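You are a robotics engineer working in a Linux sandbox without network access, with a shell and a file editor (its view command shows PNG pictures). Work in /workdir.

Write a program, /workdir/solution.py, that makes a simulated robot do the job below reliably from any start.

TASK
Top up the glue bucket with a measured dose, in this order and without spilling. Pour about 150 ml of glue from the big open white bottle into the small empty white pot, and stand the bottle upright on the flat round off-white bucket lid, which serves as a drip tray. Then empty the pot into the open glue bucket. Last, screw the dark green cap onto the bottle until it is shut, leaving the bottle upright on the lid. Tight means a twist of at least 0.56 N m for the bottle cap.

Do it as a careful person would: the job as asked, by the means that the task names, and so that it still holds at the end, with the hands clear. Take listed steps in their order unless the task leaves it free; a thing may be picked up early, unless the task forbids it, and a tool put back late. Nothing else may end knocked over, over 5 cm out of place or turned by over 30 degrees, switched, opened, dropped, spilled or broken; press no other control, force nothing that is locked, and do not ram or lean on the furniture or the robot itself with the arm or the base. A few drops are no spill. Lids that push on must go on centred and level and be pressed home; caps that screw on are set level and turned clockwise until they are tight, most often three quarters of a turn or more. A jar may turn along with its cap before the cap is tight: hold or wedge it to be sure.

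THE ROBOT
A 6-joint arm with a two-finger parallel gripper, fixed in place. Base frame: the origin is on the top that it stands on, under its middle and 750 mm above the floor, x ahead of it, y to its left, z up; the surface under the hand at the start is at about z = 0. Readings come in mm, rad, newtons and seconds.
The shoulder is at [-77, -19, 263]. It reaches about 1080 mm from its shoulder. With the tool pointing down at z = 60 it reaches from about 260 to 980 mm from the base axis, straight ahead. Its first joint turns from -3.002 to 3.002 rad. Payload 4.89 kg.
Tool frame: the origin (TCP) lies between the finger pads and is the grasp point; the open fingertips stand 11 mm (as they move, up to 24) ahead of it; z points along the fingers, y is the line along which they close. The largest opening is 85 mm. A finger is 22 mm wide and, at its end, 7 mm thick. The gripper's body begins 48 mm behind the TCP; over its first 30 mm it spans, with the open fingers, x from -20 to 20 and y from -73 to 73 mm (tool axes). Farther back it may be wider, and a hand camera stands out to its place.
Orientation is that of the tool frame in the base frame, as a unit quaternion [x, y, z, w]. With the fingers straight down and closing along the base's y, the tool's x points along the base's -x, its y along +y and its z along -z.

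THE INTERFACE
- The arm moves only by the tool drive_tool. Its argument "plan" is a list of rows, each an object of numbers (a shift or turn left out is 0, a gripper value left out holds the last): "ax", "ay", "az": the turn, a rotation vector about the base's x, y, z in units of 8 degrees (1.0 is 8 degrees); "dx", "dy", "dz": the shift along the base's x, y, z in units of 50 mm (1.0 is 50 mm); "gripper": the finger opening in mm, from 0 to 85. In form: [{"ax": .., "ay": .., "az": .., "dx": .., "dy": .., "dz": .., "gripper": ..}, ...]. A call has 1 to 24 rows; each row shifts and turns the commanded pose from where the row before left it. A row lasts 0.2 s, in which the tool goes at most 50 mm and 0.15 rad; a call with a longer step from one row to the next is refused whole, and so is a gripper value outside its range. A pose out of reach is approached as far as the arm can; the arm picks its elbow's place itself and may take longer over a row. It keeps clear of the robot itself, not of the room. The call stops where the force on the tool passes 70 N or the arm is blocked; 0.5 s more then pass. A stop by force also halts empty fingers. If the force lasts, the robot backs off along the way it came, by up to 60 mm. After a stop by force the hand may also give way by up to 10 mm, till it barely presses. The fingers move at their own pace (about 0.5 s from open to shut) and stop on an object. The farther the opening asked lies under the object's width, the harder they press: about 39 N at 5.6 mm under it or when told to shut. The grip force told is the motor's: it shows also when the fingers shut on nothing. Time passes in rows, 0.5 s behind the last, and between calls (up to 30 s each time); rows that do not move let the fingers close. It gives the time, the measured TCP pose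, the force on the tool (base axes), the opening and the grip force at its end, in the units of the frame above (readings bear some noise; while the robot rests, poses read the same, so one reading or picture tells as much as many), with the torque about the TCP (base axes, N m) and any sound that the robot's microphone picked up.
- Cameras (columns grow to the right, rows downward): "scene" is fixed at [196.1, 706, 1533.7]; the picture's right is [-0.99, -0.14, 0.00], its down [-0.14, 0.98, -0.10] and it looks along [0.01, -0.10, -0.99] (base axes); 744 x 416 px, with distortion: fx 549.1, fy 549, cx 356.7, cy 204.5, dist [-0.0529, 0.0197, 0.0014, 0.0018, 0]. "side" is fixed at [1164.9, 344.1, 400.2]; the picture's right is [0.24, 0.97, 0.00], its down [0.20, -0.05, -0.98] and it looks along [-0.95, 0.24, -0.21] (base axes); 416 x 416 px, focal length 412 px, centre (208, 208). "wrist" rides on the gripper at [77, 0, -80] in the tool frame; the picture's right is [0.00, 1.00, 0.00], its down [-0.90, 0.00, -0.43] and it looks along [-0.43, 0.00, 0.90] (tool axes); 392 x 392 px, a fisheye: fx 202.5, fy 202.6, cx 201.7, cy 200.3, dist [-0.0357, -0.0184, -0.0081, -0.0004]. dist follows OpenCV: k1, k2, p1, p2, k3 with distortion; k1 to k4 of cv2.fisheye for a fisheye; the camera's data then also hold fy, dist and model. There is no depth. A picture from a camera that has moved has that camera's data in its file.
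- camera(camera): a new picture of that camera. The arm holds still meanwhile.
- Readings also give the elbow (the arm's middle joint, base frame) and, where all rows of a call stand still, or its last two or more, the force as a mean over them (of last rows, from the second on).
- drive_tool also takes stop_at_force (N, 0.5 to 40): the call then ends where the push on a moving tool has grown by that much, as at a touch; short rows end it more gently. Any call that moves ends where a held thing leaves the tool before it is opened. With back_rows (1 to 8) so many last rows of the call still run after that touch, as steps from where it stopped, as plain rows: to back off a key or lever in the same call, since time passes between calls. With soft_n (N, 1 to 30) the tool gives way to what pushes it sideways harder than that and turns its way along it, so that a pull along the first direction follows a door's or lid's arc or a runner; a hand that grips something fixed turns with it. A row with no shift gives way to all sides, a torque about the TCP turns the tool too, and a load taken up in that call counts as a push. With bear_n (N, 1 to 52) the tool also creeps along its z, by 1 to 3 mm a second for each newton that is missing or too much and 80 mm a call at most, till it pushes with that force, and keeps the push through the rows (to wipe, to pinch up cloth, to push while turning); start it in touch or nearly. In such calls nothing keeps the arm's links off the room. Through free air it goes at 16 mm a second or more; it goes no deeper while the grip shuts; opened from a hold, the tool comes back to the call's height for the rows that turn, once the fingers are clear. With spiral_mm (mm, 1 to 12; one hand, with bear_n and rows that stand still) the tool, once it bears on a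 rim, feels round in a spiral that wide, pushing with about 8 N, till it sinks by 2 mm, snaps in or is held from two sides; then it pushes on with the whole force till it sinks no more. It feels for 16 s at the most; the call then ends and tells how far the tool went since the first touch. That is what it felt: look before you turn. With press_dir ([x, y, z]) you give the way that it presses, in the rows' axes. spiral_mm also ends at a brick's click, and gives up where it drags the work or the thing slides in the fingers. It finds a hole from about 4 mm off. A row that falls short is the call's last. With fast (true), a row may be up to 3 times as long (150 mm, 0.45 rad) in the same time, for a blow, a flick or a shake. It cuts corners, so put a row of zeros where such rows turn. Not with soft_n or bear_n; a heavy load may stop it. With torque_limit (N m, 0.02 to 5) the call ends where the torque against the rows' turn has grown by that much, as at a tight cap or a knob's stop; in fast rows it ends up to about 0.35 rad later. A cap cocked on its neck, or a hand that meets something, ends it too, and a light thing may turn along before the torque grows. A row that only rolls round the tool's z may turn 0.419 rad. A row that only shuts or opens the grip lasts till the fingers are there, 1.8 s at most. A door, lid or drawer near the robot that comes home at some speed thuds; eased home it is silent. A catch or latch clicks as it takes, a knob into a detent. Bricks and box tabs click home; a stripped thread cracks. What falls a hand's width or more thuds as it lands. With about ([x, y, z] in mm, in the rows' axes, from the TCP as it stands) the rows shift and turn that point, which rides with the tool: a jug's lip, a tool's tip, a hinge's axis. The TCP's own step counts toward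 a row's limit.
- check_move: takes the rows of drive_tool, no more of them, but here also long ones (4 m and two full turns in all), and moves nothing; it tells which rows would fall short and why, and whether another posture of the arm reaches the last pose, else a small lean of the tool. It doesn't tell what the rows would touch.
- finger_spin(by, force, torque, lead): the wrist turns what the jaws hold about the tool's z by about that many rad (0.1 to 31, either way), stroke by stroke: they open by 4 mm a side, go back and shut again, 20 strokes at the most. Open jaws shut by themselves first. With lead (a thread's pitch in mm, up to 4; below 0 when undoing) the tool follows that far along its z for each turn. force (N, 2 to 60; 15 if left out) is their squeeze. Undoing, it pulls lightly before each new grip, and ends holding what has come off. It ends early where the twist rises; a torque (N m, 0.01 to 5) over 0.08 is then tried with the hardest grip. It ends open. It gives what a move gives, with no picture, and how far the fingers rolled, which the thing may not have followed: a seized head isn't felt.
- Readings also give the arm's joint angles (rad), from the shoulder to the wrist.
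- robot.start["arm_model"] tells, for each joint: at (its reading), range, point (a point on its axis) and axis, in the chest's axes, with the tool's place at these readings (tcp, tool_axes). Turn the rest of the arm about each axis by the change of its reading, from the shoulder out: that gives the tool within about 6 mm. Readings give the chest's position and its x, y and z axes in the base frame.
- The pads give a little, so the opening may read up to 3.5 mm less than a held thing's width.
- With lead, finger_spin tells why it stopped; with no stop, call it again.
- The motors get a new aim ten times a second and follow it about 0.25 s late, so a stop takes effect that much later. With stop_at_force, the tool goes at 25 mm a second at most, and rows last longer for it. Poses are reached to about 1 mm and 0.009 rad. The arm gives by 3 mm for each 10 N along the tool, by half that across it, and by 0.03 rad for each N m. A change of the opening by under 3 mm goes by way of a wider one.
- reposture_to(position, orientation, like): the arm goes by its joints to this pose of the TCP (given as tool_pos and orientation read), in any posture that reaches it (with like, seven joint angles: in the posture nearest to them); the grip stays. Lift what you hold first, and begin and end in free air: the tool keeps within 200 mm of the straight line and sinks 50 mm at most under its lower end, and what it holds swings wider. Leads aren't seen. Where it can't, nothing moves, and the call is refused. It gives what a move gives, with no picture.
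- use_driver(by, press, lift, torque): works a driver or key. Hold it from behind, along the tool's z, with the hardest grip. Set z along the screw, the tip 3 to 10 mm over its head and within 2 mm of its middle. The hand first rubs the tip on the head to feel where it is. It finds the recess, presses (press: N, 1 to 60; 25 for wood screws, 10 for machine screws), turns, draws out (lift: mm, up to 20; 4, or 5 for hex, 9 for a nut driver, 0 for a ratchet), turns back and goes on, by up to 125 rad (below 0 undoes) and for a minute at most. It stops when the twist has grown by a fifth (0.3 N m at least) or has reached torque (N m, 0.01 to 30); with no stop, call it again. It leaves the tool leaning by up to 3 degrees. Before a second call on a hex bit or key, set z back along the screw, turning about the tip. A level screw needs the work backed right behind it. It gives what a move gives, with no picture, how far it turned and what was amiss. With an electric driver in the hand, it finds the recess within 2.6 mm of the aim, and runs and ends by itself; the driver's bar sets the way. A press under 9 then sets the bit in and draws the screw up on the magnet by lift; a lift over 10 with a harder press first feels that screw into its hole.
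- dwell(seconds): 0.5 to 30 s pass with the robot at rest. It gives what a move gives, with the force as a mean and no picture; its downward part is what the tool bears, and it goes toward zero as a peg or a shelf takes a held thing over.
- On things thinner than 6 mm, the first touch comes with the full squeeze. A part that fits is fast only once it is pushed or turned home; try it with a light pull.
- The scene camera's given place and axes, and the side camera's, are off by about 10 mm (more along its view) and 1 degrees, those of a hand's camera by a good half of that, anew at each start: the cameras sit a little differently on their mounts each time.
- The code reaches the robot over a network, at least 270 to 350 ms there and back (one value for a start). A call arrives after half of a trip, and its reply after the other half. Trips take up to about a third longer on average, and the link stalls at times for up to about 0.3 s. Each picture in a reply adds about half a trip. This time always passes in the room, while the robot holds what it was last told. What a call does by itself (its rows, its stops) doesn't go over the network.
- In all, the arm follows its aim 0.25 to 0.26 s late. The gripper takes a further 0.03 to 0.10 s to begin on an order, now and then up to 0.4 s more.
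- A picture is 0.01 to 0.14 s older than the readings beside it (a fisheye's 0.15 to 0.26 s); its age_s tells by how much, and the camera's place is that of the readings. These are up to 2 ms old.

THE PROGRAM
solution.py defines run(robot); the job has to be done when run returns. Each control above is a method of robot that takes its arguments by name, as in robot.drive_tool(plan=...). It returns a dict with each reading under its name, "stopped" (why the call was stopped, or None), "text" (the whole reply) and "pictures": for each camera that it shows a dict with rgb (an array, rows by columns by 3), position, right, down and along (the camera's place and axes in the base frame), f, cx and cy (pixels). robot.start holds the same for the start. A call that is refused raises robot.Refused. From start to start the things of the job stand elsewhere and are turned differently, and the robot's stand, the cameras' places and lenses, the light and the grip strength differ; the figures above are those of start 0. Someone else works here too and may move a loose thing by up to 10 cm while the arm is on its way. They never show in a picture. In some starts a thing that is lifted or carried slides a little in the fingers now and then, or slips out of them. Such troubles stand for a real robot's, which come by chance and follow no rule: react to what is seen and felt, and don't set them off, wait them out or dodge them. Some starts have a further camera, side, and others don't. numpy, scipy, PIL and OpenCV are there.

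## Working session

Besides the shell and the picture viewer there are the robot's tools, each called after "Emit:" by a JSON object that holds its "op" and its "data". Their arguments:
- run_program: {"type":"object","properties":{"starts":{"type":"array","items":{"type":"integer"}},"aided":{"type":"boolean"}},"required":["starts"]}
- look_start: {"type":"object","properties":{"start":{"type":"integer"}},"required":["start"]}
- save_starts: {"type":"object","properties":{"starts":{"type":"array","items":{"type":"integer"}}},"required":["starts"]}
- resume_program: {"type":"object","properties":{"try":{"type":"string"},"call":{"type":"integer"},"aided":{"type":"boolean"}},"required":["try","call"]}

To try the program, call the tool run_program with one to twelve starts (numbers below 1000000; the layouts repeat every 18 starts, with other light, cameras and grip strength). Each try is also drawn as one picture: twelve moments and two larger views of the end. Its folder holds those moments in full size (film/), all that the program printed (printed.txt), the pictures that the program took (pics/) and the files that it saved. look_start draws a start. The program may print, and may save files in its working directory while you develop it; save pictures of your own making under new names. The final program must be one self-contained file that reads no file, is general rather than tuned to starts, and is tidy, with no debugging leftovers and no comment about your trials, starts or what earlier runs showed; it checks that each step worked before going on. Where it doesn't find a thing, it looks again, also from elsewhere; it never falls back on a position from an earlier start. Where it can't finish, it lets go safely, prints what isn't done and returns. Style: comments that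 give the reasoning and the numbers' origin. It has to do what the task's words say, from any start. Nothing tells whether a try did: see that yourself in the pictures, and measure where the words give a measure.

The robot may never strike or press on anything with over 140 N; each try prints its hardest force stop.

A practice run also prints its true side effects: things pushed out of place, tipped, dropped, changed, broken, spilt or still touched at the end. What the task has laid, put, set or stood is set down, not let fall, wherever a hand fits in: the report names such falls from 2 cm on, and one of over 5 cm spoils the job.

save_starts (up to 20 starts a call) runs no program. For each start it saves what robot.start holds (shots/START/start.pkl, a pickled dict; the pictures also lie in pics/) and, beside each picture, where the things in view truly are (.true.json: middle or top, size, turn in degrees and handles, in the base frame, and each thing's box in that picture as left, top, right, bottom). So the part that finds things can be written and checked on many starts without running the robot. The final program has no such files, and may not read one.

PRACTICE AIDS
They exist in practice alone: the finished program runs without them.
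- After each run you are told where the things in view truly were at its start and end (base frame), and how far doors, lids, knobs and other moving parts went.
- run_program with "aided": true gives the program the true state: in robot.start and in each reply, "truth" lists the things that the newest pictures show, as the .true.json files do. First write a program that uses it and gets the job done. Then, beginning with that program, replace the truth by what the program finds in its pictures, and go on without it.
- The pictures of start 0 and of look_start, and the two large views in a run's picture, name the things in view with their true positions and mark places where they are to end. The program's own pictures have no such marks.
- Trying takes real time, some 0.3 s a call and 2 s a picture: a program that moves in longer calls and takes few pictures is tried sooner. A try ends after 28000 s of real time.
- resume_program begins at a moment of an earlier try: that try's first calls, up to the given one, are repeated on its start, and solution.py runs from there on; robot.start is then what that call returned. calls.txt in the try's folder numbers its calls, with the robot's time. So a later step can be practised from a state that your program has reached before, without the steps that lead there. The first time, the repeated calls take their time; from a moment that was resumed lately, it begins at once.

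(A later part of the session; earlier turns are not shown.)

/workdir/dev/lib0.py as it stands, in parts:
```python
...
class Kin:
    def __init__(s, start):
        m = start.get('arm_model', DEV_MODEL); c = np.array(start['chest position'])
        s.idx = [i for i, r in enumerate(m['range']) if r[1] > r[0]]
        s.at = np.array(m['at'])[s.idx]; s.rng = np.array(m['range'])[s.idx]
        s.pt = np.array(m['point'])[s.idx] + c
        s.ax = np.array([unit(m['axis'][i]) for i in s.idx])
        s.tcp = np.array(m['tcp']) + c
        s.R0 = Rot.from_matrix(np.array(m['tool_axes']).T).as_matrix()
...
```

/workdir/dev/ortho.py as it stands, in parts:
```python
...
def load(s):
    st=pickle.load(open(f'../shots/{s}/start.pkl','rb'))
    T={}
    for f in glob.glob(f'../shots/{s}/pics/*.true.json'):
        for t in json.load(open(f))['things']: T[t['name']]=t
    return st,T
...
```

View /workdir/pics/m.png

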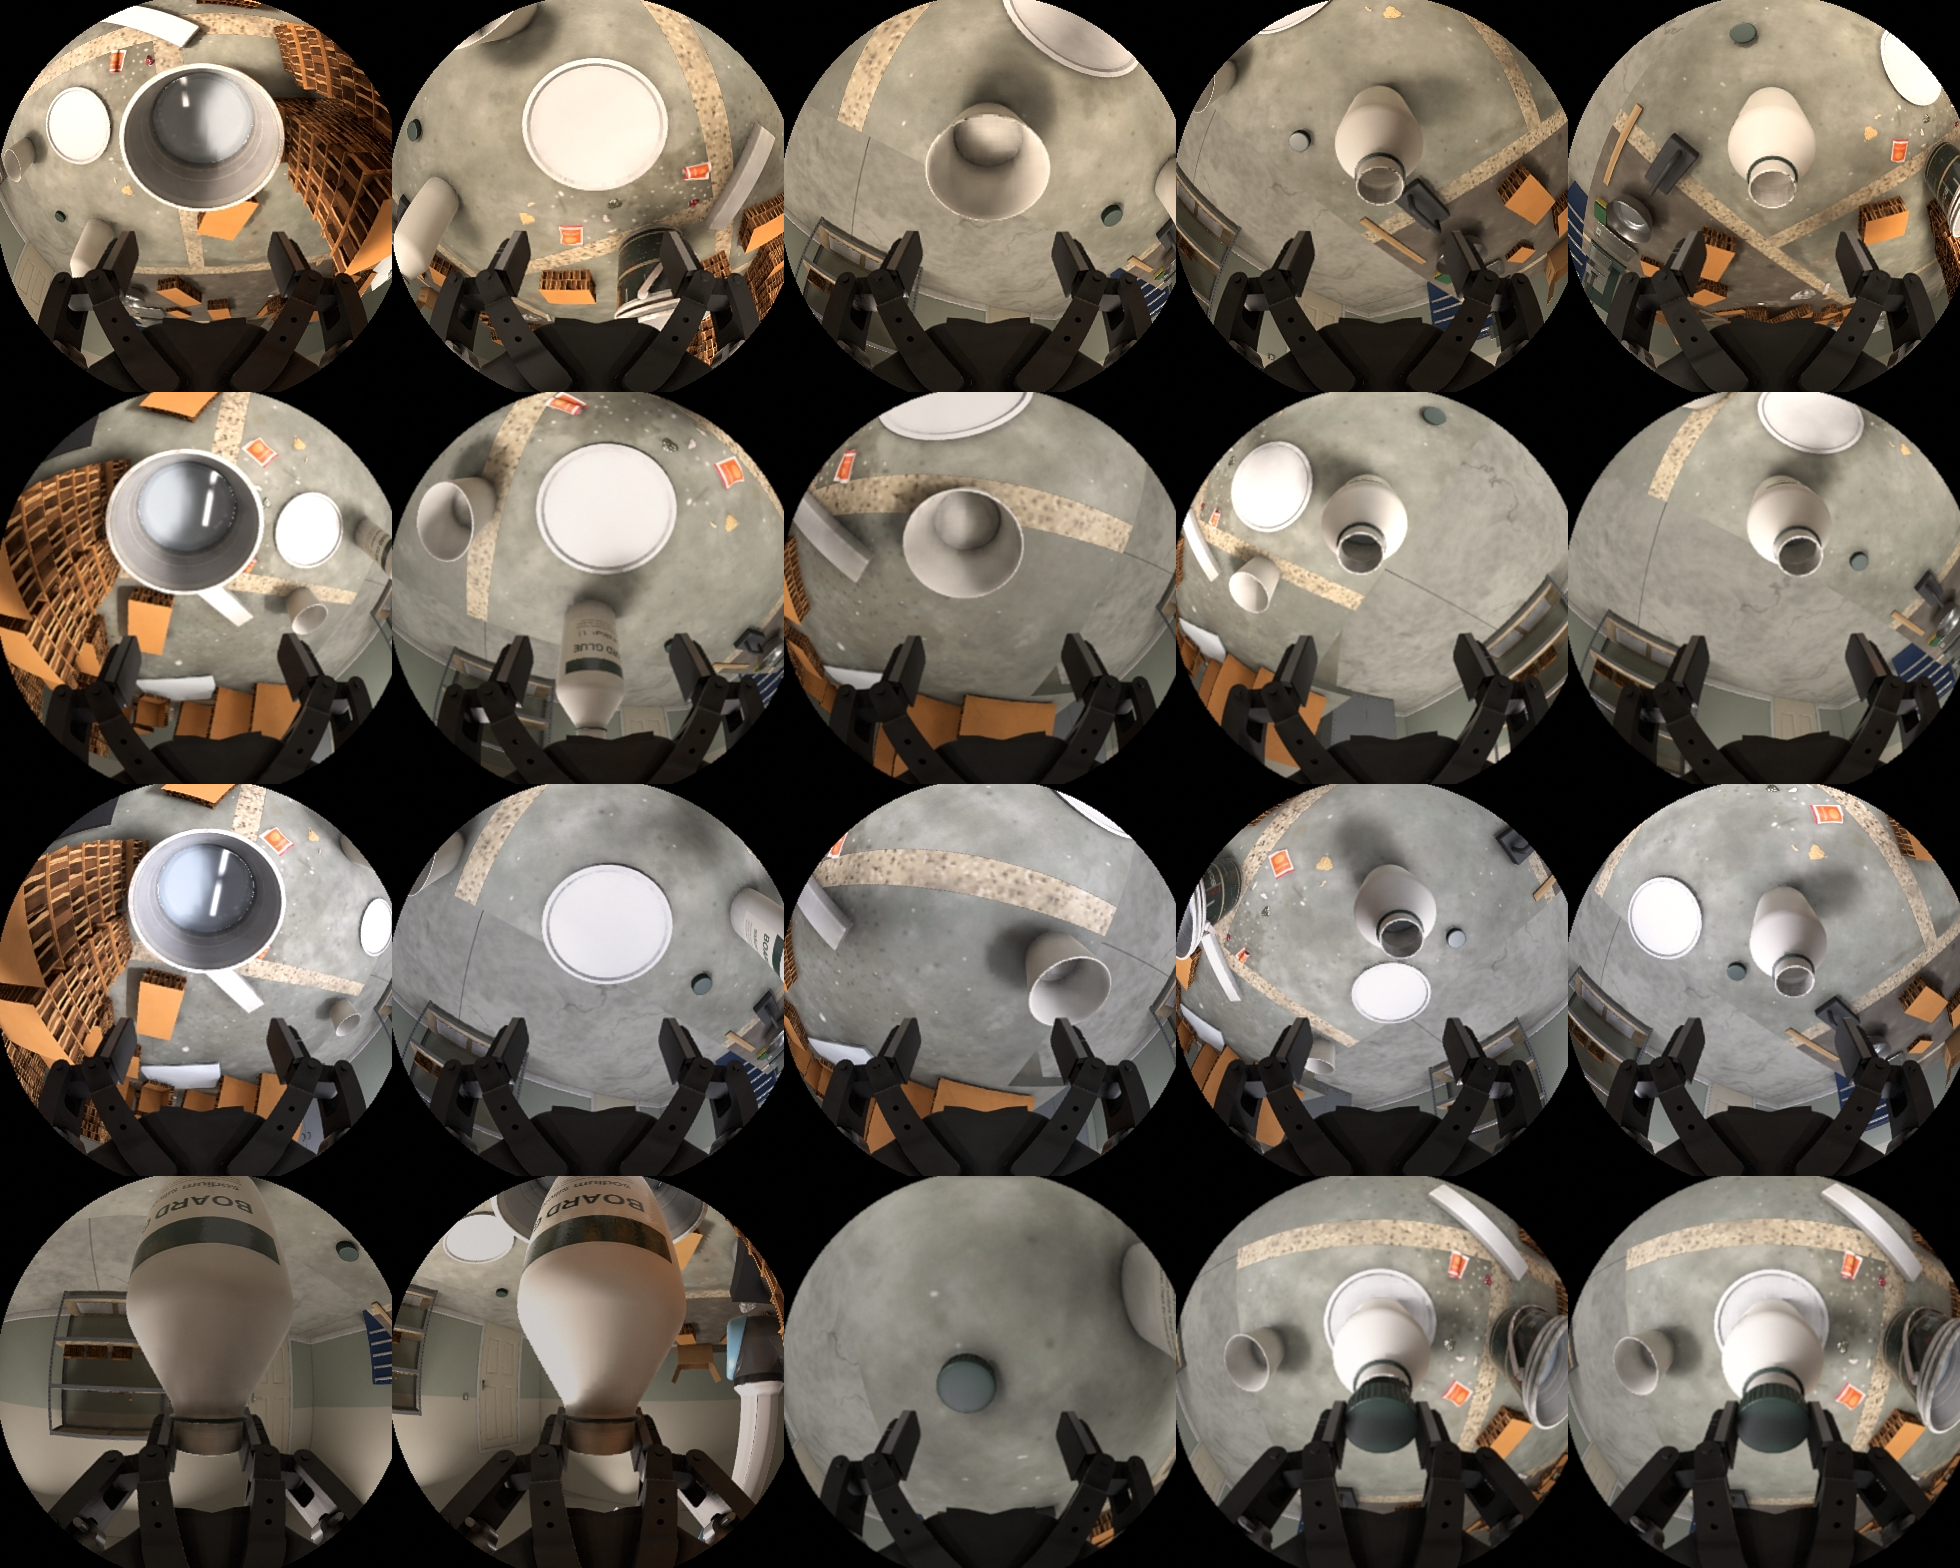

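```bash
mkdir -p /workdir/src && cd /workdir/src && cat > p1_geom.py <<'E'
# ---------------------------------------------------------------- geometry

UP = np.array([0.0, 0.0, 1.0])
FLAT = np.array([1.0, 1.0, 0.0])
rad = np.radians
norm = np.linalg.norm


def heading(angle):
    """Level unit vector(s) at an angle from the base's x."""
    return np.stack([np.cos(angle), np.sin(angle), np.zeros_like(angle, float)], -1)


def bearing(v):
    return np.arctan2(v[..., 1], v[..., 0])


def wrap(angle):
    return (angle + np.pi) % (2 * np.pi) - np.pi


def turn(rotvec):
    return Rotation.from_rotvec(rotvec).as_matrix()


def turn_between(a, b):
    """Rotation vector, in base axes, that takes orientation a to b."""
    return Rotation.from_matrix(b @ np.swapaxes(a, -1, -2)).as_rotvec()


def axes(z, x):
    return np.stack([x, np.cross(z, x), z], -1)


class Pose(NamedTuple):
    p: np.ndarray
    R: np.ndarray

    def shifted(self, by):
        return Pose(self.p + by, self.R)

    def backed(self, by):
        """Drawn back along the fingers."""
        return self.shifted(-by * self.R[:, 2])

    def turned(self, rotvec, pivot):
        Q = turn(rotvec)
        return Pose(pivot + Q @ (self.p - pivot), Q @ self.R)


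def leaning(toward, lean, roll=0.0):
    """Fingers down, leaning by `lean` toward a heading. At roll 0 the camera
    is on the side that they lean to, so it is the upper side."""
    ahead = heading(toward)
    z = np.sin(lean) * ahead - np.cos(lean) * UP
    return turn(z * roll) @ axes(z, np.cos(lean) * ahead + np.sin(lean) * UP)


def line(a, b, step=45.0, angle=0.14):
    """Poses on the straight way from a to b, without a. The default steps lie
    just under a row's limits of 50 mm and 0.15 rad."""
    rotvec = turn_between(a.R, b.R)
    n = int(np.ceil(max(norm(b.p - a.p) / step, norm(rotvec) / angle, 1)))
    return [Pose(a.p + (b.p - a.p) * k / n, turn(rotvec * k / n) @ a.R) for k in range(1, n + 1)]


# -------------------------------------------------------------- kinematics
# Lengths and ranges are those of robot.start["arm_model"]. The joints are the
# six that move: base, shoulder, elbow and three of the wrist.

SHOULDER = np.array([60.0, 0.0, 263.0])
UPPER_ARM, FOREARM, SIDE_STEP, WRIST_STEP, HAND = 425.0, 392.2, 133.3, 99.7, 242.0
JOINT_LOW = np.array([-2.96, -1.65, 0.04, -1.15, -2.96, -3.05])
JOINT_HIGH = np.array([2.96, 1.95, 2.86, 4.76, 2.96, 3.05])
MOVING = [0, 1, 3, 4, 5, 6]


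def dot(a, b):
    return (a * b).sum(-1)


def solve(poses, flipped=False):
    """Joint angles (n, 6) for poses, elbow up; NaN where out of reach."""
    p = np.array([x.p for x in poses])
    R = np.array([x.R for x in poses])
    z = R[:, :, 2]
    wrist = p - HAND * z - SHOULDER
    with np.errstate(invalid="ignore"):
        q1 = wrap(bearing(wrist) - np.arcsin(SIDE_STEP / norm(wrist[:, :2], axis=1)))
        out, side = heading(q1), heading(q1 + np.pi / 2)
        sign = -1 if flipped else 1
        q5 = sign * np.arccos(dot(z, side))
        pitch = np.arctan2(-sign * z[:, 2], sign * dot(z, out))
        link = np.sin(pitch)[:, None] * out + np.cos(pitch)[:, None] * UP
        end = wrist - WRIST_STEP * link
        r, h = dot(end, out), end[:, 2]
        q3 = np.arccos((r * r + h * h - UPPER_ARM ** 2 - FOREARM ** 2) / (2 * UPPER_ARM * FOREARM))
    q2 = np.arctan2(r, h) - np.arctan2(FOREARM * np.sin(q3), UPPER_ARM + FOREARM * np.cos(q3))
    q4 = wrap(q2 + q3 + np.pi / 2 - pitch - 1.8) + 1.8  # 1.8 is the middle of its range
    q6 = np.arctan2(dot(R[:, :, 1], link), -dot(R[:, :, 0], link))
    return np.column_stack([q1, q2, q3, q4, q5, q6])


def forward(q):
    """TCP (n, 3), tool axes (n, 3, 3) and balls (n, m, 3) along the arm's links."""
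    q1, q2, q3, q4, q5, q6 = (q[:, i, None] for i in range(6))
    out, side = heading(q[:, 0]), heading(q[:, 0] + np.pi / 2)

    def ray(angle):
        return np.sin(angle) * out + np.cos(angle) * UP

    pitch = q2 + q3 + np.pi / 2 - q4
    elbow = SHOULDER + UPPER_ARM * ray(q2)
    end = elbow + FOREARM * ray(q2 + q3)
    wrist = end + SIDE_STEP * side + WRIST_STEP * ray(pitch)
    z = np.cos(q5) * side + np.sin(q5) * ray(pitch + np.pi / 2)
    x = -np.cos(q6) * ray(pitch) - np.sin(q6) * np.cross(z, ray(pitch))
    balls = [SHOULDER + (elbow - SHOULDER) * k + 137 * side for k in (0.5, 0.75, 1)]
    balls += [elbow + (end - elbow) * k for k in (0, 0.25, 0.5, 0.75, 1)]
    balls += [end + SIDE_STEP * side, wrist]
    return wrist + HAND * z, axes(z, x), np.stack(balls, 1)
E
cat > head.py <<'E'
from typing import NamedTuple

import cv2
import numpy as np
from scipy import ndimage, optimize
from scipy.spatial.transform import Rotation

E
cat > t1.py <<'E'
exec(open('head.py').read()+open('p1_geom.py').read())
import pickle
for s in range(0,18,3):
    st=pickle.load(open(f'../shots/{s}/start.pkl','rb'))
    P=Pose(np.array(st['tool_pos']),Rotation.from_quat(st['orientation']).as_matrix())
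    q=np.array(st['joint angles'])[MOVING]
    print(np.round(solve([P])[0]-q,3), np.round(forward(q[None])[0][0]-P.p,1), np.round(turn_between(forward(q[None])[1][0],P.R),3), st['chest position'], np.round(st['arm_model']['point'][0]))
rng=np.random.default_rng(0)
q=rng.uniform([-2,-.5,.2,0,.2,-3],[2,1.2,2.5,4,2.8,3],(5,6)); p,R,_=forward(q)
print(np.round(solve([Pose(a,b) for a,b in zip(p,R)])-q,4))
q[:,4]*=-1; p,R,_=forward(q)
print(np.round(solve([Pose(a,b) for a,b in zip(p,R)],True)-q,4))
# scan
def neck(b,h,lean,roll=0):
    R=leaning(h,lean,roll); upper=leaning(h,lean)[:,0]
    return Pose(b+220*UP-6*R[:,2]+11*upper,R)
for bk,us in (((269,323),range(50,175,10)),((269,273),range(50,175,10)),((713,-38),range(180,310,10)),((531,477),range(230,360,10))):
  bk=np.array([*bk,0.])
  for lean in (60,):
    for fl in (0,1):
      for ud in us:
        u=heading(rad(ud)); g=neck(bk+37*u+140*UP,rad(ud),rad(lean))
        ps=[g.shifted(70*UP-22*u)]+[g.turned(np.cross(UP,u)*rad(t),bk+87*u+190*UP) for t in range(0,93,4)]
        q=solve(ps,fl); k=np.argmin(q[:,1]); _,_,B=forward(q)
        print(bk[:2],lean,fl,ud,'q2min %.2f at q1 %.2f'%(q[k,1],q[k,0]),'lo',np.round(q.min(0),2),'hi',np.round(q.max(0),2),'zmin %.0f'%B[...,2].min())
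E
python t1.py
```

```text
[ 0.002  0.    -0.    -0.001 -0.     0.002] [0.7 0.4 0.2] [-0.001  0.     0.   ] [0.1, -0.1, 263.1] [60.  0.  0.]
[ 0.002  0.001 -0.002  0.001  0.     0.002] [-0.4 -0.7 -0.3] [ 0.    -0.001  0.   ] [-0.1, -0.1, 262.8] [60.  0.  0.]
[ 0.003  0.001  0.     0.    -0.     0.003] [1.2 0.6 0.6] [-0.001 -0.     0.   ] [-0.1, 0.0, 263.0] [60.  0.  0.]
[ 0.001 -0.    -0.     0.001 -0.002  0.001] [ 0.8 -0.1 -0.3] [0.001 0.002 0.   ] [-0.1, -0.0, 263.1] [60.  0.  0.]
[ 0.001  0.    -0.     0.    -0.     0.001] [ 0.4 -0.4  0. ] [ 0.  0. -0.] [0.1, 0.0, 263.1] [60.  0.  0.]
[ 0.003  0.001  0.001 -0.    -0.     0.003] [1.3 0.4 0.9] [-0.002  0.     0.   ] [-0.2, 0.1, 263.1] [60.  0.  0.]
[[ 0. -0.  0.  0.  0.  0.]
 [ 0.  0. -0. -0.  0.  0.]
 [ 0.  0. -0.  0.  0.  0.]
 [ 0.  0. -0. -0.  0.  0.]
 [ 0. -0.  0.  0.  0.  0.]]
[[ 0. -0.  0.  0.  0.  0.]
 [ 0.  0. -0. -0.  0.  0.]
 [ 0.  0. -0.  0.  0.  0.]
 [ 0.  0. -0. -0.  0.  0.]
 [ 0.  0. -0.  0.  0. -0.]]
[269. 323.] 60 0 50 q2min -0.78 at q1 0.36 lo [ 0.36 -0.78  0.97  1.2   1.13  2.87] hi [0.76 0.79 2.69 3.18 1.63 3.05] zmin 410
[269. 323.] 60 0 60 q2min -0.85 at q1 0.17 lo [ 0.17 -0.85  0.96  1.2   0.84  2.6 ] hi [0.85 0.79 2.69 3.01 1.67 2.97] zmin 404
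[269. 323.] 60 0 70 q2min -0.87 at q1 0.05 lo [ 0.05 -0.87  0.99  1.23  0.65  2.27] hi [0.94 0.78 2.67 2.75 1.72 2.9 ] zmin 400
[269. 323.] 60 0 80 q2min -0.83 at q1 -0.01 lo [-0.01 -0.83  1.05  1.27  0.55  1.89] hi [1.03 0.75 2.62 2.51 1.76 2.82] zmin 406
[269. 323.] 60 0 90 q2min -0.74 at q1 -0.02 lo [-0.02 -0.74  1.13  1.32  0.52  1.53] hi [1.11 0.7  2.53 2.32 1.81 2.74] zmin 420
[269. 323.] 60 0 100 q2min -0.61 at q1 -0.01 lo [-0.01 -0.61  1.23  1.31  0.53  1.22] hi [1.19 0.64 2.42 2.16 1.85 2.66] zmin 433
[269. 323.] 60 0 110 q2min -0.49 at q1 0.03 lo [ 0.03 -0.49  1.35  1.14  0.57  0.98] hi [1.28 0.58 2.31 2.05 1.89 2.58] zmin 439
[269. 323.] 60 0 120 q2min -0.37 at q1 0.27 lo [ 0.07 -0.37  1.47  1.01  0.64  0.8 ] hi [1.36 0.5  2.21 1.96 1.94 2.48] zmin 439
[269. 323.] 60 0 130 q2min -0.32 at q1 0.42 lo [ 0.12 -0.32  1.61  0.92  0.72  0.65] hi [1.43 0.42 2.12 1.91 1.97 2.39] zmin 439
[269. 323.] 60 0 140 q2min -0.30 at q1 0.57 lo [ 0.17 -0.3   1.75  0.85  0.81  0.54] hi [1.51 0.33 2.06 1.88 2.01 2.29] zmin 439
[269. 323.] 60 0 150 q2min -0.30 at q1 0.72 lo [ 0.23 -0.3   1.76  0.79  0.91  0.44] hi [1.58 0.23 2.05 1.89 2.05 2.18] zmin 439
[269. 323.] 60 0 160 q2min -0.32 at q1 0.85 lo [ 0.29 -0.32  1.68  0.74  1.    0.36] hi [1.64 0.12 2.09 1.94 2.08 2.06] zmin 439
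[269. 323.] 60 0 170 q2min -0.38 at q1 0.98 lo [ 0.35 -0.38  1.6   0.69  1.1   0.28] hi [1.7  0.07 2.21 2.02 2.1  1.92] zmin 439
[269. 323.] 60 1 50 q2min nan at q1 0.75 lo [ 0.36   nan   nan   nan -1.63 -0.27] hi [ 0.76   nan   nan   nan -1.13 -0.09] zmin nan
[269. 323.] 60 1 60 q2min nan at q1 0.83 lo [ 0.17   nan   nan   nan -1.67 -0.54] hi [ 0.85   nan   nan   nan -0.84 -0.17] zmin nan
[269. 323.] 60 1 70 q2min nan at q1 0.92 lo [ 0.05   nan   nan   nan -1.72 -0.87] hi [ 0.94   nan   nan   nan -0.65 -0.24] zmin nan
[269. 323.] 60 1 80 q2min nan at q1 1.00 lo [-0.01   nan   nan   nan -1.76 -1.25] hi [ 1.03   nan   nan   nan -0.55 -0.32] zmin nan
[269. 323.] 60 1 90 q2min nan at q1 1.10 lo [-0.02   nan   nan   nan -1.81 -1.61] hi [ 1.11   nan   nan   nan -0.52 -0.4 ] zmin nan
[269. 323.] 60 1 100 q2min -0.06 at q1 -0.01 lo [-0.01 -0.06  0.12 -1.31 -1.85 -1.92] hi [ 1.19  1.36  2.09  4.92 -0.53 -0.48] zmin 308
[269. 323.] 60 1 110 q2min 0.03 at q1 0.03 lo [ 0.03  0.03  0.52 -1.31 -1.89 -2.16] hi [ 1.28  1.15  2.06  4.94 -0.57 -0.57] zmin 349
[269. 323.] 60 1 120 q2min 0.11 at q1 0.07 lo [ 0.07  0.11  0.77 -1.32 -1.94 -2.34] hi [ 1.36  1.03  2.02  4.94 -0.64 -0.66] zmin 373
[269. 323.] 60 1 130 q2min 0.18 at q1 0.49 lo [ 0.12  0.18  0.98 -1.34 -1.97 -2.49] hi [ 1.43  0.91  1.97  4.93 -0.72 -0.75] zmin 393
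[269. 323.] 60 1 140 q2min 0.20 at q1 0.64 lo [ 0.17  0.2   1.17 -1.34 -2.01 -2.6 ] hi [ 1.51  0.8   1.9   4.94 -0.81 -0.86] zmin 404
[269. 323.] 60 1 150 q2min 0.20 at q1 0.79 lo [ 0.23  0.2   1.36 -1.34 -2.05 -2.7 ] hi [ 1.58  0.69  1.84  4.94 -0.91 -0.97] zmin 408
[269. 323.] 60 1 160 q2min 0.17 at q1 0.85 lo [ 0.29  0.17  1.54 -1.33 -2.08 -2.78] hi [ 1.64  0.58  1.77  4.92 -1.   -1.09] zmin 413
[269. 323.] 60 1 170 q2min 0.12 at q1 0.98 lo [ 0.35  0.12  1.59 -1.34 -2.1  -2.86] hi [ 1.7   0.48  1.73  4.9  -1.1  -1.22] zmin 411
[269. 273.] 60 0 50 q2min -1.17 at q1 -0.12 lo [-0.12 -1.17  1.15  1.28  0.76  2.49] hi [0.71 0.68 2.76 2.78 1.66 3.01] zmin 347
[269. 273.] 60 0 60 q2min -1.19 at q1 -0.30 lo [-0.3  -1.19  1.16  1.29  0.56  1.99] hi [0.81 0.68 2.72 2.58 1.7  2.94] zmin 342
[269. 273.] 60 0 70 q2min -1.08 at q1 -0.34 lo [-0.34 -1.08  1.2   1.32  0.52  1.58] hi [0.9  0.66 2.65 2.42 1.74 2.86] zmin 363
[269. 273.] 60 0 80 q2min -0.93 at q1 -0.32 lo [-0.32 -0.93  1.25  1.13  0.52  1.28] hi [0.99 0.63 2.56 2.28 1.78 2.79] zmin 389
[269. 273.] 60 0 90 q2min -0.79 at q1 -0.28 lo [-0.28 -0.79  1.33  1.02  0.55  1.05] hi [1.08 0.58 2.46 2.15 1.82 2.72] zmin 413
[269. 273.] 60 0 100 q2min -0.65 at q1 -0.22 lo [-0.22 -0.65  1.42  0.94  0.6   0.87] hi [1.17 0.53 2.37 2.05 1.86 2.64] zmin 433
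[269. 273.] 60 0 110 q2min -0.53 at q1 0.08 lo [-0.16 -0.53  1.53  0.88  0.67  0.73] hi [1.25 0.47 2.29 1.97 1.9  2.55] zmin 439
[269. 273.] 60 0 120 q2min -0.46 at q1 0.26 lo [-0.09 -0.46  1.64  0.83  0.74  0.61] hi [1.34 0.39 2.21 1.91 1.94 2.47] zmin 439
[269. 273.] 60 0 130 q2min -0.42 at q1 0.36 lo [-0.03 -0.42  1.77  0.79  0.83  0.51] hi [1.42 0.31 2.15 1.88 1.98 2.38] zmin 439
[269. 273.] 60 0 140 q2min -0.41 at q1 0.52 lo [ 0.04 -0.41  1.87  0.76  0.91  0.43] hi [1.5  0.22 2.12 1.87 2.01 2.28] zmin 439
[269. 273.] 60 0 150 q2min -0.42 at q1 0.68 lo [ 0.11 -0.42  1.8   0.72  1.    0.35] hi [1.58 0.12 2.13 1.89 2.05 2.18] zmin 439
[269. 273.] 60 0 160 q2min -0.46 at q1 0.83 lo [ 0.18 -0.46  1.73  0.69  1.09  0.28] hi [1.65 0.01 2.2  1.93 2.07 2.06] zmin 439
[269. 273.] 60 0 170 q2min -0.53 at q1 0.97 lo [ 0.25 -0.53  1.67  0.67  1.19  0.22] hi [1.71 0.01 2.31 2.   2.1  1.94] zmin 439
[269. 273.] 60 1 50 q2min nan at q1 0.71 lo [-0.12   nan   nan   nan -1.66 -0.65] hi [ 0.71   nan   nan   nan -0.76 -0.14] zmin nan
[269. 273.] 60 1 60 q2min nan at q1 0.81 lo [-0.3    nan   nan   nan -1.7  -1.15] hi [ 0.81   nan   nan   nan -0.56 -0.21] zmin nan
[269. 273.] 60 1 70 q2min nan at q1 0.90 lo [-0.34   nan   nan   nan -1.74 -1.56] hi [ 0.9    nan   nan   nan -0.52 -0.28] zmin nan
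[269. 273.] 60 1 80 q2min -0.32 at q1 -0.32 lo [-0.32 -0.32  0.33 -1.33 -1.78 -1.86] hi [ 0.99  1.26  2.27  4.89 -0.52 -0.35] zmin 329
[269. 273.] 60 1 90 q2min -0.21 at q1 -0.28 lo [-0.28 -0.21  0.53 -1.32 -1.82 -2.09] hi [ 1.08  1.16  2.26  4.91 -0.55 -0.43] zmin 349
[269. 273.] 60 1 100 q2min -0.11 at q1 -0.22 lo [-0.22 -0.11  0.71 -1.32 -1.86 -2.27] hi [ 1.17  1.06  2.23  4.92 -0.6  -0.51] zmin 366
[269. 273.] 60 1 110 q2min -0.02 at q1 -0.16 lo [-0.16 -0.02  0.88 -1.33 -1.9  -2.41] hi [ 1.25  0.97  2.18  4.94 -0.67 -0.59] zmin 383
[269. 273.] 60 1 120 q2min 0.06 at q1 -0.09 lo [-0.09  0.06  1.05 -1.33 -1.94 -2.53] hi [ 1.34  0.88  2.12  4.93 -0.74 -0.67] zmin 397
[269. 273.] 60 1 130 q2min 0.10 at q1 0.44 lo [-0.03  0.1   1.21 -1.34 -1.98 -2.63] hi [ 1.42  0.79  2.06  4.94 -0.83 -0.77] zmin 400
[269. 273.] 60 1 140 q2min 0.10 at q1 0.60 lo [ 0.04  0.1   1.38 -1.34 -2.01 -2.71] hi [ 1.5   0.69  2.    4.93 -0.91 -0.86] zmin 404
[269. 273.] 60 1 150 q2min 0.09 at q1 0.68 lo [ 0.11  0.09  1.54 -1.33 -2.05 -2.79] hi [ 1.58  0.59  1.93  4.92 -1.   -0.96] zmin 408
[269. 273.] 60 1 160 q2min 0.05 at q1 0.83 lo [ 0.18  0.05  1.7  -1.32 -2.07 -2.86] hi [ 1.65  0.48  1.87  4.93 -1.09 -1.08] zmin 411
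[269. 273.] 60 1 170 q2min -0.00 at q1 0.97 lo [ 0.25 -0.    1.68 -1.34 -2.1  -2.92] hi [ 1.71  0.42  1.87  4.9  -1.19 -1.2 ] zmin 410
[713. -38.] 60 0 180 q2min nan at q1 -0.20 lo [-0.7    nan   nan   nan  1.22 -0.62] hi [-0.2    nan   nan   nan  1.75 -0.1 ] zmin nan
[713. -38.] 60 0 190 q2min nan at q1 -0.16 lo [-0.89   nan   nan   nan  1.09 -0.99] hi [-0.16   nan   nan   nan  1.87 -0.17] zmin nan
[713. -38.] 60 0 200 q2min nan at q1 -0.13 lo [-0.98   nan   nan   nan  1.03 -1.29] hi [-0.13   nan   nan   nan  1.99 -0.25] zmin nan
[713. -38.] 60 0 210 q2min nan at q1 -0.09 lo [-1.01   nan   nan   nan  1.01 -1.53] hi [-0.09   nan   nan   nan  2.11 -0.34] zmin nan
[713. -38.] 60 0 220 q2min nan at q1 -0.06 lo [-1.     nan   nan   nan  1.02 -1.72] hi [-0.06   nan   nan   nan  2.22 -0.44] zmin nan
[713. -38.] 60 0 230 q2min 0.13 at q1 -0.72 lo [-0.97  0.13  0.42  0.48  1.04 -1.89] hi [-0.03  0.88  1.97  2.01  2.33 -0.56] zmin 398
[713. -38.] 60 0 240 q2min 0.23 at q1 -0.63 lo [-0.93  0.23  0.71  0.73  1.06 -2.04] hi [-0.    0.74  1.76  1.89  2.44 -0.72] zmin 421
[713. -38.] 60 0 250 q2min 0.31 at q1 -0.53 lo [-0.88  0.31  0.94  1.    1.1  -2.17] hi [ 0.02  0.61  1.54  1.83  2.53 -0.92] zmin 437
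[713. -38.] 60 0 260 q2min 0.37 at q1 -0.39 lo [-0.82  0.37  1.16  1.33  1.13 -2.3 ] hi [ 0.03  0.63  1.41  1.85  2.59 -1.18] zmin 435
[713. -38.] 60 0 270 q2min 0.39 at q1 -0.26 lo [-0.76  0.39  1.01  1.38  1.18 -2.41] hi [ 0.04  0.78  1.5   2.    2.62 -1.5 ] zmin 413
[713. -38.] 60 0 280 q2min 0.37 at q1 0.03 lo [-0.7   0.37  0.67  1.18  1.22 -2.52] hi [ 0.03  0.96  1.62  2.35  2.6  -1.85] zmin 384
[713. -38.] 60 0 290 q2min nan at q1 -0.63 lo [-0.63   nan   nan   nan  1.27 -2.63] hi [ 0.02   nan   nan   nan  2.53 -2.17] zmin nan
[713. -38.] 60 0 300 q2min nan at q1 -0.54 lo [-0.57   nan   nan   nan  1.32 -2.72] hi [-0.01   nan   nan   nan  2.42 -2.43] zmin nan
[713. -38.] 60 1 180 q2min nan at q1 -0.20 lo [-0.7    nan   nan   nan -1.75  2.53] hi [-0.2    nan   nan   nan -1.22  3.04] zmin nan
[713. -38.] 60 1 190 q2min nan at q1 -0.16 lo [-0.89   nan   nan   nan -1.87  2.15] hi [-0.16   nan   nan   nan -1.09  2.97] zmin nan
[713. -38.] 60 1 200 q2min nan at q1 -0.13 lo [-0.98   nan   nan   nan -1.99  1.85] hi [-0.13   nan   nan   nan -1.03  2.89] zmin nan
[713. -38.] 60 1 210 q2min nan at q1 -0.09 lo [-1.01   nan   nan   nan -2.11  1.62] hi [-0.09   nan   nan   nan -1.01  2.8 ] zmin nan
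[713. -38.] 60 1 220 q2min nan at q1 -0.06 lo [-1.     nan   nan   nan -2.22  1.42] hi [-0.06   nan   nan   nan -1.02  2.7 ] zmin nan
[713. -38.] 60 1 230 q2min nan at q1 -0.03 lo [-0.97   nan   nan   nan -2.33  1.25] hi [-0.03   nan   nan   nan -1.04  2.58] zmin nan
[713. -38.] 60 1 240 q2min nan at q1 -0.00 lo [-0.93   nan   nan   nan -2.44  1.1 ] hi [-0.     nan   nan   nan -1.06  2.42] zmin nan
[713. -38.] 60 1 250 q2min nan at q1 0.02 lo [-0.88   nan   nan   nan -2.53  0.97] hi [ 0.02   nan   nan   nan -1.1   2.22] zmin nan
[713. -38.] 60 1 260 q2min nan at q1 0.03 lo [-0.82   nan   nan   nan -2.59  0.84] hi [ 0.03   nan   nan   nan -1.13  1.96] zmin nan
[713. -38.] 60 1 270 q2min nan at q1 -0.35 lo [-0.76   nan   nan   nan -2.62  0.73] hi [ 0.04   nan   nan   nan -1.18  1.64] zmin nan
[713. -38.] 60 1 280 q2min nan at q1 -0.30 lo [-0.7    nan   nan   nan -2.6   0.62] hi [ 0.03   nan   nan   nan -1.22  1.29] zmin nan
[713. -38.] 60 1 290 q2min nan at q1 -0.30 lo [-0.63   nan   nan   nan -2.53  0.52] hi [ 0.02   nan   nan   nan -1.27  0.97] zmin nan
[713. -38.] 60 1 300 q2min nan at q1 -0.29 lo [-0.57   nan   nan   nan -2.42  0.42] hi [-0.01   nan   nan   nan -1.32  0.71] zmin nan
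[531. 477.] 60 0 230 q2min nan at q1 0.66 lo [ 0.17   nan   nan   nan  1.22 -0.63] hi [ 0.66   nan   nan   nan  1.76 -0.11] zmin nan
[531. 477.] 60 0 240 q2min nan at q1 0.69 lo [-0.01   nan   nan   nan  1.09 -0.98] hi [ 0.69   nan   nan   nan  1.88 -0.18] zmin nan
[531. 477.] 60 0 250 q2min nan at q1 0.73 lo [-0.1    nan   nan   nan  1.03 -1.27] hi [ 0.73   nan   nan   nan  2.   -0.26] zmin nan
[531. 477.] 60 0 260 q2min nan at q1 0.76 lo [-0.13   nan   nan   nan  1.01 -1.51] hi [ 0.76   nan   nan   nan  2.12 -0.35] zmin nan
[531. 477.] 60 0 270 q2min nan at q1 0.80 lo [-0.12   nan   nan   nan  1.02 -1.71] hi [ 0.8    nan   nan   nan  2.24 -0.46] zmin nan
[531. 477.] 60 0 280 q2min 0.18 at q1 0.14 lo [-0.09  0.18  0.28  0.43  1.03 -1.88] hi [ 0.82  0.96  1.91  2.    2.35 -0.58] zmin 385
[531. 477.] 60 0 290 q2min 0.28 at q1 0.24 lo [-0.05  0.28  0.64  0.72  1.06 -2.03] hi [ 0.85  0.78  1.69  1.87  2.45 -0.74] zmin 415
[531. 477.] 60 0 300 q2min 0.36 at q1 0.33 lo [-0.    0.36  0.9   1.02  1.09 -2.17] hi [ 0.87  0.64  1.46  1.81  2.54 -0.95] zmin 433
[531. 477.] 60 0 310 q2min 0.41 at q1 0.51 lo [ 0.05  0.41  1.13  1.36  1.13 -2.3 ] hi [ 0.88  0.68  1.35  1.84  2.6  -1.22] zmin 428
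[531. 477.] 60 0 320 q2min 0.43 at q1 0.63 lo [ 0.11  0.43  0.89  1.33  1.18 -2.42] hi [ 0.88  0.85  1.46  2.02  2.62 -1.55] zmin 404
[531. 477.] 60 0 330 q2min 0.40 at q1 0.88 lo [ 0.17  0.4   0.49  1.1   1.22 -2.53] hi [ 0.88  1.06  1.58  2.39  2.59 -1.9 ] zmin 367
[531. 477.] 60 0 340 q2min nan at q1 0.26 lo [ 0.24   nan   nan   nan  1.27 -2.63] hi [ 0.86   nan   nan   nan  2.52 -2.21] zmin nan
[531. 477.] 60 0 350 q2min nan at q1 0.34 lo [ 0.3    nan   nan   nan  1.33 -2.73] hi [ 0.84   nan   nan   nan  2.4  -2.45] zmin nan
[531. 477.] 60 1 230 q2min nan at q1 0.66 lo [ 0.17   nan   nan   nan -1.76  2.51] hi [ 0.66   nan   nan   nan -1.22  3.03] zmin nan
[531. 477.] 60 1 240 q2min nan at q1 0.69 lo [-0.01   nan   nan   nan -1.88  2.16] hi [ 0.69   nan   nan   nan -1.09  2.96] zmin nan
[531. 477.] 60 1 250 q2min nan at q1 0.73 lo [-0.1    nan   nan   nan -2.    1.87] hi [ 0.73   nan   nan   nan -1.03  2.88] zmin nan
[531. 477.] 60 1 260 q2min nan at q1 0.76 lo [-0.13   nan   nan   nan -2.12  1.63] hi [ 0.76   nan   nan   nan -1.01  2.79] zmin nan
[531. 477.] 60 1 270 q2min nan at q1 0.80 lo [-0.12   nan   nan   nan -2.24  1.43] hi [ 0.8    nan   nan   nan -1.02  2.69] zmin nan
[531. 477.] 60 1 280 q2min nan at q1 0.82 lo [-0.09   nan   nan   nan -2.35  1.26] hi [ 0.82   nan   nan   nan -1.03  2.56] zmin nan
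[531. 477.] 60 1 290 q2min nan at q1 0.85 lo [-0.05   nan   nan   nan -2.45  1.11] hi [ 0.85   nan   nan   nan -1.06  2.4 ] zmin nan
[531. 477.] 60 1 300 q2min nan at q1 0.87 lo [-0.     nan   nan   nan -2.54  0.97] hi [ 0.87   nan   nan   nan -1.09  2.19] zmin nan
[531. 477.] 60 1 310 q2min nan at q1 0.88 lo [ 0.05   nan   nan   nan -2.6   0.84] hi [ 0.88   nan   nan   nan -1.13  1.92] zmin nan
[531. 477.] 60 1 320 q2min nan at q1 0.88 lo [ 0.11   nan   nan   nan -2.62  0.73] hi [ 0.88   nan   nan   nan -1.18  1.59] zmin nan
[531. 477.] 60 1 330 q2min nan at q1 0.63 lo [ 0.17   nan   nan   nan -2.59  0.62] hi [ 0.88   nan   nan   nan -1.22  1.24] zmin nan
[531. 477.] 60 1 340 q2min nan at q1 0.59 lo [ 0.24   nan   nan   nan -2.52  0.51] hi [ 0.86   nan   nan   nan -1.27  0.93] zmin nan
[531. 477.] 60 1 350 q2min nan at q1 0.59 lo [ 0.3    nan   nan   nan -2.4   0.41] hi [ 0.84   nan   nan   nan -1.33  0.69] zmin nan
```

```bash
cd /workdir/src && cat > p2_see.py <<'E'
# ------------------------------------------------------------------ seeing

class Thing(NamedTuple):
    """An upright round thing. `rings` are the (height, radius) of its outlines,
    the sharpest first; `edge` tells how that one looks from inside outward."""
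    name: str
    radius: float
    height: float
    rings: tuple
    edge: str


# Sizes in mm, as measured on the things.
BUCKET = Thing("bucket", 93, 190, ((190, 89.5),), "line")
LID = Thing("lid", 101, 9, ((6, 101),), "bright")
POT = Thing("pot", 55, 90, ((90, 54),), "line")
BOTTLE = Thing("bottle", 50, 238, ((238, 19), (219, 21), (160, 50)), "line")
CAP = Thing("cap", 22, 16, ((8, 22),), "dark")
THINGS = (BUCKET, LID, BOTTLE, POT, CAP)


class View:
    """A picture with its camera. `mount` (3 mm, 3 rad, in the camera's own
    axes) corrects the camera's given place."""

    def __init__(self, picture, mount=np.zeros(6)):
        self.picture = picture
        self.fisheye = picture.get("model") == "fisheye"
        self.focal = np.array([picture["f"], picture.get("fy", picture["f"])])
        self.middle = np.array([picture["cx"], picture["cy"]])
        self.dist = np.array(picture.get("dist", np.zeros(5)), float)
        self.rgb = np.asarray(picture["rgb"], np.float32)
        self.correct(mount)

    def correct(self, mount):
        given = np.column_stack([self.picture[k] for k in ("right", "down", "along")])
        self.place = self.picture["position"] + given @ mount[:3]
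        self.axes = given @ turn(mount[3:])

    def local(self, points):
        return (points - self.place) @ self.axes

    def on_level(self, local_ray, z):
        ray = self.axes @ local_ray
        return self.place + ray * (z - self.place[2]) / ray[2]

    def colours(self, points):
        """The colour seen at points (rows, columns, 3) and whether they are in view."""
        x, y, z = np.moveaxis(self.local(points), -1, 0)
        k = self.dist
        off_axis = np.arctan2(np.hypot(x, y), z)
        if self.fisheye:
            gain = off_axis * np.polyval([*k[3::-1], 1], off_axis ** 2) / (np.hypot(x, y) + 1e-9)
            x, y = x * gain, y * gain
        else:
            x, y = x / np.maximum(z, 1), y / np.maximum(z, 1)
            r2 = x * x + y * y
            gain = np.polyval([k[4], k[1], k[0], 1], r2)
            x, y = (x * gain + 2 * k[2] * x * y + k[3] * (r2 + 2 * x * x),
                    y * gain + 2 * k[3] * x * y + k[2] * (r2 + 2 * y * y))
        uv = (np.stack([x, y], -1) * self.focal + self.middle).astype(np.float32)
        # The fisheye's image circle ends 1.0 rad off its axis, and the gripper
        # fills it from 0.4 rad below the axis on.
        seen = (off_axis < 1.0) & (uv > 2).all(-1) & (uv < np.array(self.rgb.shape[1::-1]) - 3).all(-1)
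        if self.fisheye:
            seen &= (y < 0.42) & ((y < 0.17) | (abs(x) < 0.3))
        return cv2.remap(self.rgb, uv, None, cv2.INTER_LINEAR), seen

    def whiteness(self, points):
        """Log of the weakest colour channel: differences don't depend on exposure."""
        rgb, seen = self.colours(points)
        return np.log(rgb.min(-1) + 15), seen

    def footprint(self, point):
        """Size of a pixel at a point, in mm."""
        return norm(point - self.place) / self.focal[0]


def grid(middle, reach, step):
    ticks = np.arange(-round(reach / step), round(reach / step) + 1) * step
    x, y = np.meshgrid(middle[0] + ticks, middle[1] + ticks, indexing="ij")
    return np.stack([x, y, np.zeros_like(x)], -1)


def correlate(image, kernel):
    return cv2.filter2D(np.float32(image), -1, np.float32(kernel), borderType=cv2.BORDER_CONSTANT)


def likeness(view, thing, places, step):
    """For a grid of places: how much the view looks as if the thing stood
    there (1 at best), and which share of its outlines would be in view.

    The picture is laid out flat at a ring's height, where the ring is a circle
    of known size, and the edges that run along such a circle are counted."""
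    score = share = 0
    for z, radius in thing.rings:
        image, seen = view.whiteness(places + z * UP)
        slope = ndimage.gaussian_filter(image, 0.8, (1, 0)) + 1j * ndimage.gaussian_filter(image, 0.8, (0, 1))
        slope *= seen / np.sqrt(abs(slope) ** 2 + 0.015 ** 2)  # 1.5 % a pixel is over the grain
        offsets = grid((0, 0), radius + 4 * step, step)
        outward = np.exp(1j * bearing(offsets))
        ring = np.exp(-0.5 * ((norm(offsets, axis=-1) - radius) / max(step, 0.02 * radius)) ** 2)
        ring /= ring.sum()
        if thing.edge == "line":  # squared, a slope counts alike on both sides of a line
            slope, outward = slope ** 2, outward ** 2
        elif thing.edge == "bright":
            outward = -outward
        score += correlate(slope.real, ring * outward.real) + correlate(slope.imag, ring * outward.imag)
        share += correlate(seen, ring)
    return score / len(thing.rings), share / len(thing.rings)


def search(views, thing, middle, reach, step):
    """The likeliest place of a thing in the views together, and its likeness."""
    places = grid(middle, reach + thing.radius + 4 * step, step)
    score, share = np.sum([likeness(v, thing, places, step) for v in views], 0)
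    score /= np.maximum(share, min(0.5 * len(views) + 0.3, 1.6))
    score[norm(places - middle * FLAT, axis=-1) > reach] = 0
    best = np.unravel_index(score.argmax(), score.shape)
    return places[best], score[best]


def fit_ring(view, thing, place):
    """Refine a place to a fraction of a pixel. Gives the place and the share of
    the outline that lies on the fitted circle."""
    z, radius = thing.rings[0]
    pixel = view.footprint(place + z * UP)
    spokes = heading(np.arange(90) * 2 * np.pi / 90)
    for half in (3.5, 2.0):
        radii = radius + np.arange(-half - 2, half + 2.01, 0.125) * pixel
        image, seen = view.whiteness(place + z * UP + spokes[:, None] * radii[:, None])
        response = ndimage.gaussian_filter(image, (0.7, 7), (0, 2 if thing.edge == "line" else 1),
                                           mode=("wrap", "nearest"))[:, 16:-16]
        if thing.edge != "dark":
            response = -response
        peak = response.argmax(1)
        use = seen.all(1) & (peak > 0) & (peak < response.shape[1] - 1)
        if use.sum() < 25:
            return place, 0.0
        excess = radii[16:-16][peak][use] - radius

        def misfit(x):
            return np.append((excess - spokes[use, :2] @ x[:2] - x[2]) / pixel, 2 * x[2] / pixel)

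        x = optimize.least_squares(misfit, np.zeros(3), loss="cauchy", f_scale=0.4).x
        place = place + np.append(x[:2], 0)
    return place, (abs(misfit(x)[:-1]) < 0.6).sum() / len(spokes)
E
cat > tl.py <<'E'
exec(open('head.py').read()+open('p1_geom.py').read()+open('p2_see.py').read())
import pickle,json,glob,time
from PIL import Image
NM={'bucket':'glue bucket','lid':'bucket lid','pot':'glue pot','bottle':'glue refill bottle'}
def load(s):
    st=pickle.load(open(f'../shots/{s}/start.pkl','rb'))
    T={}
    for f in glob.glob(f'../shots/{s}/pics/*.true.json'):
        for t in json.load(open(f))['things']: T[t['name']]=np.array(t['centre'])*FLAT
    return st,T
def loadpic(f):
    d=json.load(open(f[:-4]+'.json')); d['rgb']=np.array(Image.open(f).convert('RGB')); return d
E
cat > t2.py <<'E'
exec(open('tl.py').read())
for s in range(18):
    st,T=load(s); v=View(st['pictures']['scene']); out=[]
    t0=time.time()
    for th in THINGS:
        p,sc=search([v],th,SHOULDER,1100,3.0)
        out.append('%s %.2f %s'%(th.name,sc,np.round(p-T[NM[th.name]])[:2] if th.name in NM else p[:2]))
    print(s,' | '.join(out),'%.1fs'%(time.time()-t0))
for s in (1,3,4,5,6,7):
    out=[]
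    for th in THINGS[:4]:
      for k in (0,1):
        d=pickle.load(open(f'../runs/026_start{s}/{th.name}{k}.pkl','rb')); v=View(d)
        tr=d['truth']; tr=[np.array(x['centre'])*FLAT for x in tr if x['name']==NM[th.name]][0]
        p,sc=search([v],th,tr,140,max(1,v.footprint(tr+th.height*UP))); p2,q=fit_ring(v,th,p)
        out.append('%s %.2f %.2f %s'%(th.name[:3],sc,q,np.round(p2-tr,1)[:2]))
    print(s,' | '.join(out))
E
python t2.py
```

```text
0 bucket 0.85 [-43. 331.] | lid 0.87 [  0. -11.] | bottle 0.76 [  1. -10.] | pot 0.82 [-1077.    48.] | cap 0.86 [ 48. 816.] 1.6s
1 bucket 0.82 [-2. 23.] | lid 0.86 [ 0. 21.] | bottle 0.70 [ 2. 23.] | pot 0.79 [ 9. 21.] | cap 0.82 [ 555. -561.] 1.6s
2 bucket 0.84 [-8. 28.] | lid 0.81 [-4. 31.] | bottle 0.73 [ 1. 26.] | pot 0.80 [-258.   82.] | cap 0.87 [  0. 861.] 1.5s
3 bucket 0.87 [19. -8.] | lid 0.86 [23. -8.] | bottle 0.67 [21. -6.] | pot 0.82 [21. -9.] | cap 0.93 [ 27. 819.] 1.5s
4 bucket 0.69 [31. -2.] | lid 0.80 [38. -5.] | bottle 0.73 [29. -2.] | pot 0.79 [-233.  143.] | cap 0.89 [ 39. 822.] 1.4s
5 bucket 0.85 [10. 10.] | lid 0.78 [13. 14.] | bottle 0.70 [10. 10.] | pot 0.76 [14. 11.] | cap 0.88 [ 12. 834.] 1.5s
6 bucket 0.77 [-26. 328.] | lid 0.63 [2. 4.] | bottle 0.79 [-4.  7.] | pot 0.85 [-337.   31.] | cap 0.91 [ -9. 834.] 1.7s
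7 bucket 0.78 [ 7. 12.] | lid 0.77 [12. 20.] | bottle 0.75 [11. 19.] | pot 0.79 [14. 16.] | cap 0.87 [ 12. 798.] 1.5s
8 bucket 0.86 [10.  4.] | lid 0.79 [11.  7.] | bottle 0.78 [ 9. -1.] | pot 0.83 [-961.   68.] | cap 0.92 [ 15. 828.] 1.6s
9 bucket 0.82 [19. -2.] | lid 0.87 [14.  1.] | bottle 0.74 [11.  3.] | pot 0.79 [14.  4.] | cap 0.92 [ 12. 822.] 1.7s
10 bucket 0.82 [23. 13.] | lid 0.83 [27. 10.] | bottle 0.66 [22. 11.] | pot 0.78 [24.  9.] | cap 0.92 [ 75. 834.] 1.6s
11 bucket 0.82 [13.  7.] | lid 0.85 [20.  7.] | bottle 0.78 [18.  7.] | pot 0.79 [-385.  151.] | cap 0.96 [ 21. 837.] 1.7s
12 bucket 0.70 [ -7. -17.] | lid 0.80 [ -9. -17.] | bottle 0.72 [ -9. -16.] | pot 0.81 [-417.   96.] | cap 0.89 [ 39. 807.] 1.8s
13 bucket 0.75 [ 10. -20.] | lid 0.84 [  4. -12.] | bottle 0.79 [  1. -11.] | pot 0.84 [-391.   11.] | cap 0.88 [  0. 810.] 1.8s
14 bucket 0.85 [ 4. -9.] | lid 0.80 [ 2. -9.] | bottle 0.67 [  2. -14.] | pot 0.79 [ -2. -10.] | cap 0.87 [  3. 759.] 1.8s
15 bucket 0.88 [-5. 10.] | lid 0.80 [-1. 10.] | bottle 0.71 [0. 7.] | pot 0.76 [-5.  5.] | cap 0.93 [  0. 834.] 1.9s
16 bucket 0.84 [-3.  6.] | lid 0.74 [2. 6.] | bottle 0.63 [-119. -146.] | pot 0.77 [149. 210.] | cap 0.90 [804. -12.] 1.8s
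17 bucket 0.86 [-17.   4.] | lid 0.85 [-17.   8.] | bottle 0.78 [-17.   4.] | pot 0.79 [-366.   -3.] | cap 0.94 [-21. 834.] 1.8s
1 buc 0.82 0.70 [0.4 4.7] | buc 0.78 0.61 [-1.1  0.4] | lid 0.42 0.97 [1.6 1.6] | lid 0.48 1.00 [-0.6  1. ] | bot 0.40 0.00 [0.5 5. ] | bot 0.40 0.46 [-1.7  1.6] | pot 0.46 0.37 [5.1 7. ] | pot 0.58 0.39 [-5.5  3.5]
3 buc 0.72 0.92 [-1.4  0.4] | buc 0.77 0.71 [ 0.2 -0.1] | lid 0.77 1.00 [-0.7  1. ] | lid 0.80 1.00 [-1.   0.9] | bot 0.57 1.00 [-0.1 -0. ] | bot 0.51 0.93 [0.6 1.4] | pot 0.84 0.89 [0.4 0.5] | pot 0.80 0.84 [1.7 0.2]
4 buc 0.77 0.00 [-3.2  1.7] | buc 0.70 0.00 [-2.9 -3.5] | lid 0.78 1.00 [-4.  0.] | lid 0.77 1.00 [-1.6 -4. ] | bot 0.56 0.99 [-2.2  3. ] | bot 0.55 0.99 [-3.8 -2.7] | pot 0.86 0.91 [-1.7  2.8] | pot 0.83 1.00 [-3.8 -1.8]
5 buc 0.82 0.66 [ 0.  -2.4] | buc 0.85 0.69 [ 2.4 -3.3] | lid 0.65 1.00 [ 1.8 -0.3] | lid 0.71 1.00 [ 1.6 -0.1] | bot 0.46 0.77 [ 0.9 -1.6] | bot 0.50 0.98 [ 4.3 -1.3] | pot 0.73 0.77 [-1.8 -4.8] | pot 0.61 0.60 [ 0.8 -6.5]
6 buc 0.85 0.78 [-0.8 -0.5] | buc 0.84 0.73 [-0.7  0.3] | lid 0.90 0.94 [ 0.6 -3.2] | lid 0.85 1.00 [2.1 1.7] | bot 0.48 1.00 [-0.  -0.1] | bot 0.52 0.94 [-2.4  0.6] | pot 0.86 0.72 [-0.7 -2.1] | pot 0.69 0.72 [-2.7 -0.2]
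7 buc 0.82 0.93 [-2.  -5.9] | buc 0.84 0.93 [-1.7 -6.1] | lid 0.91 1.00 [-5.7 -3.9] | lid 0.89 1.00 [ 2.  -4.8] | bot 0.54 1.00 [ 0.1 -2. ] | bot 0.61 0.99 [1.5 2.2] | pot 0.83 0.93 [-1.9 -4.4] | pot 0.76 0.93 [ 1.4 -0.9]
```

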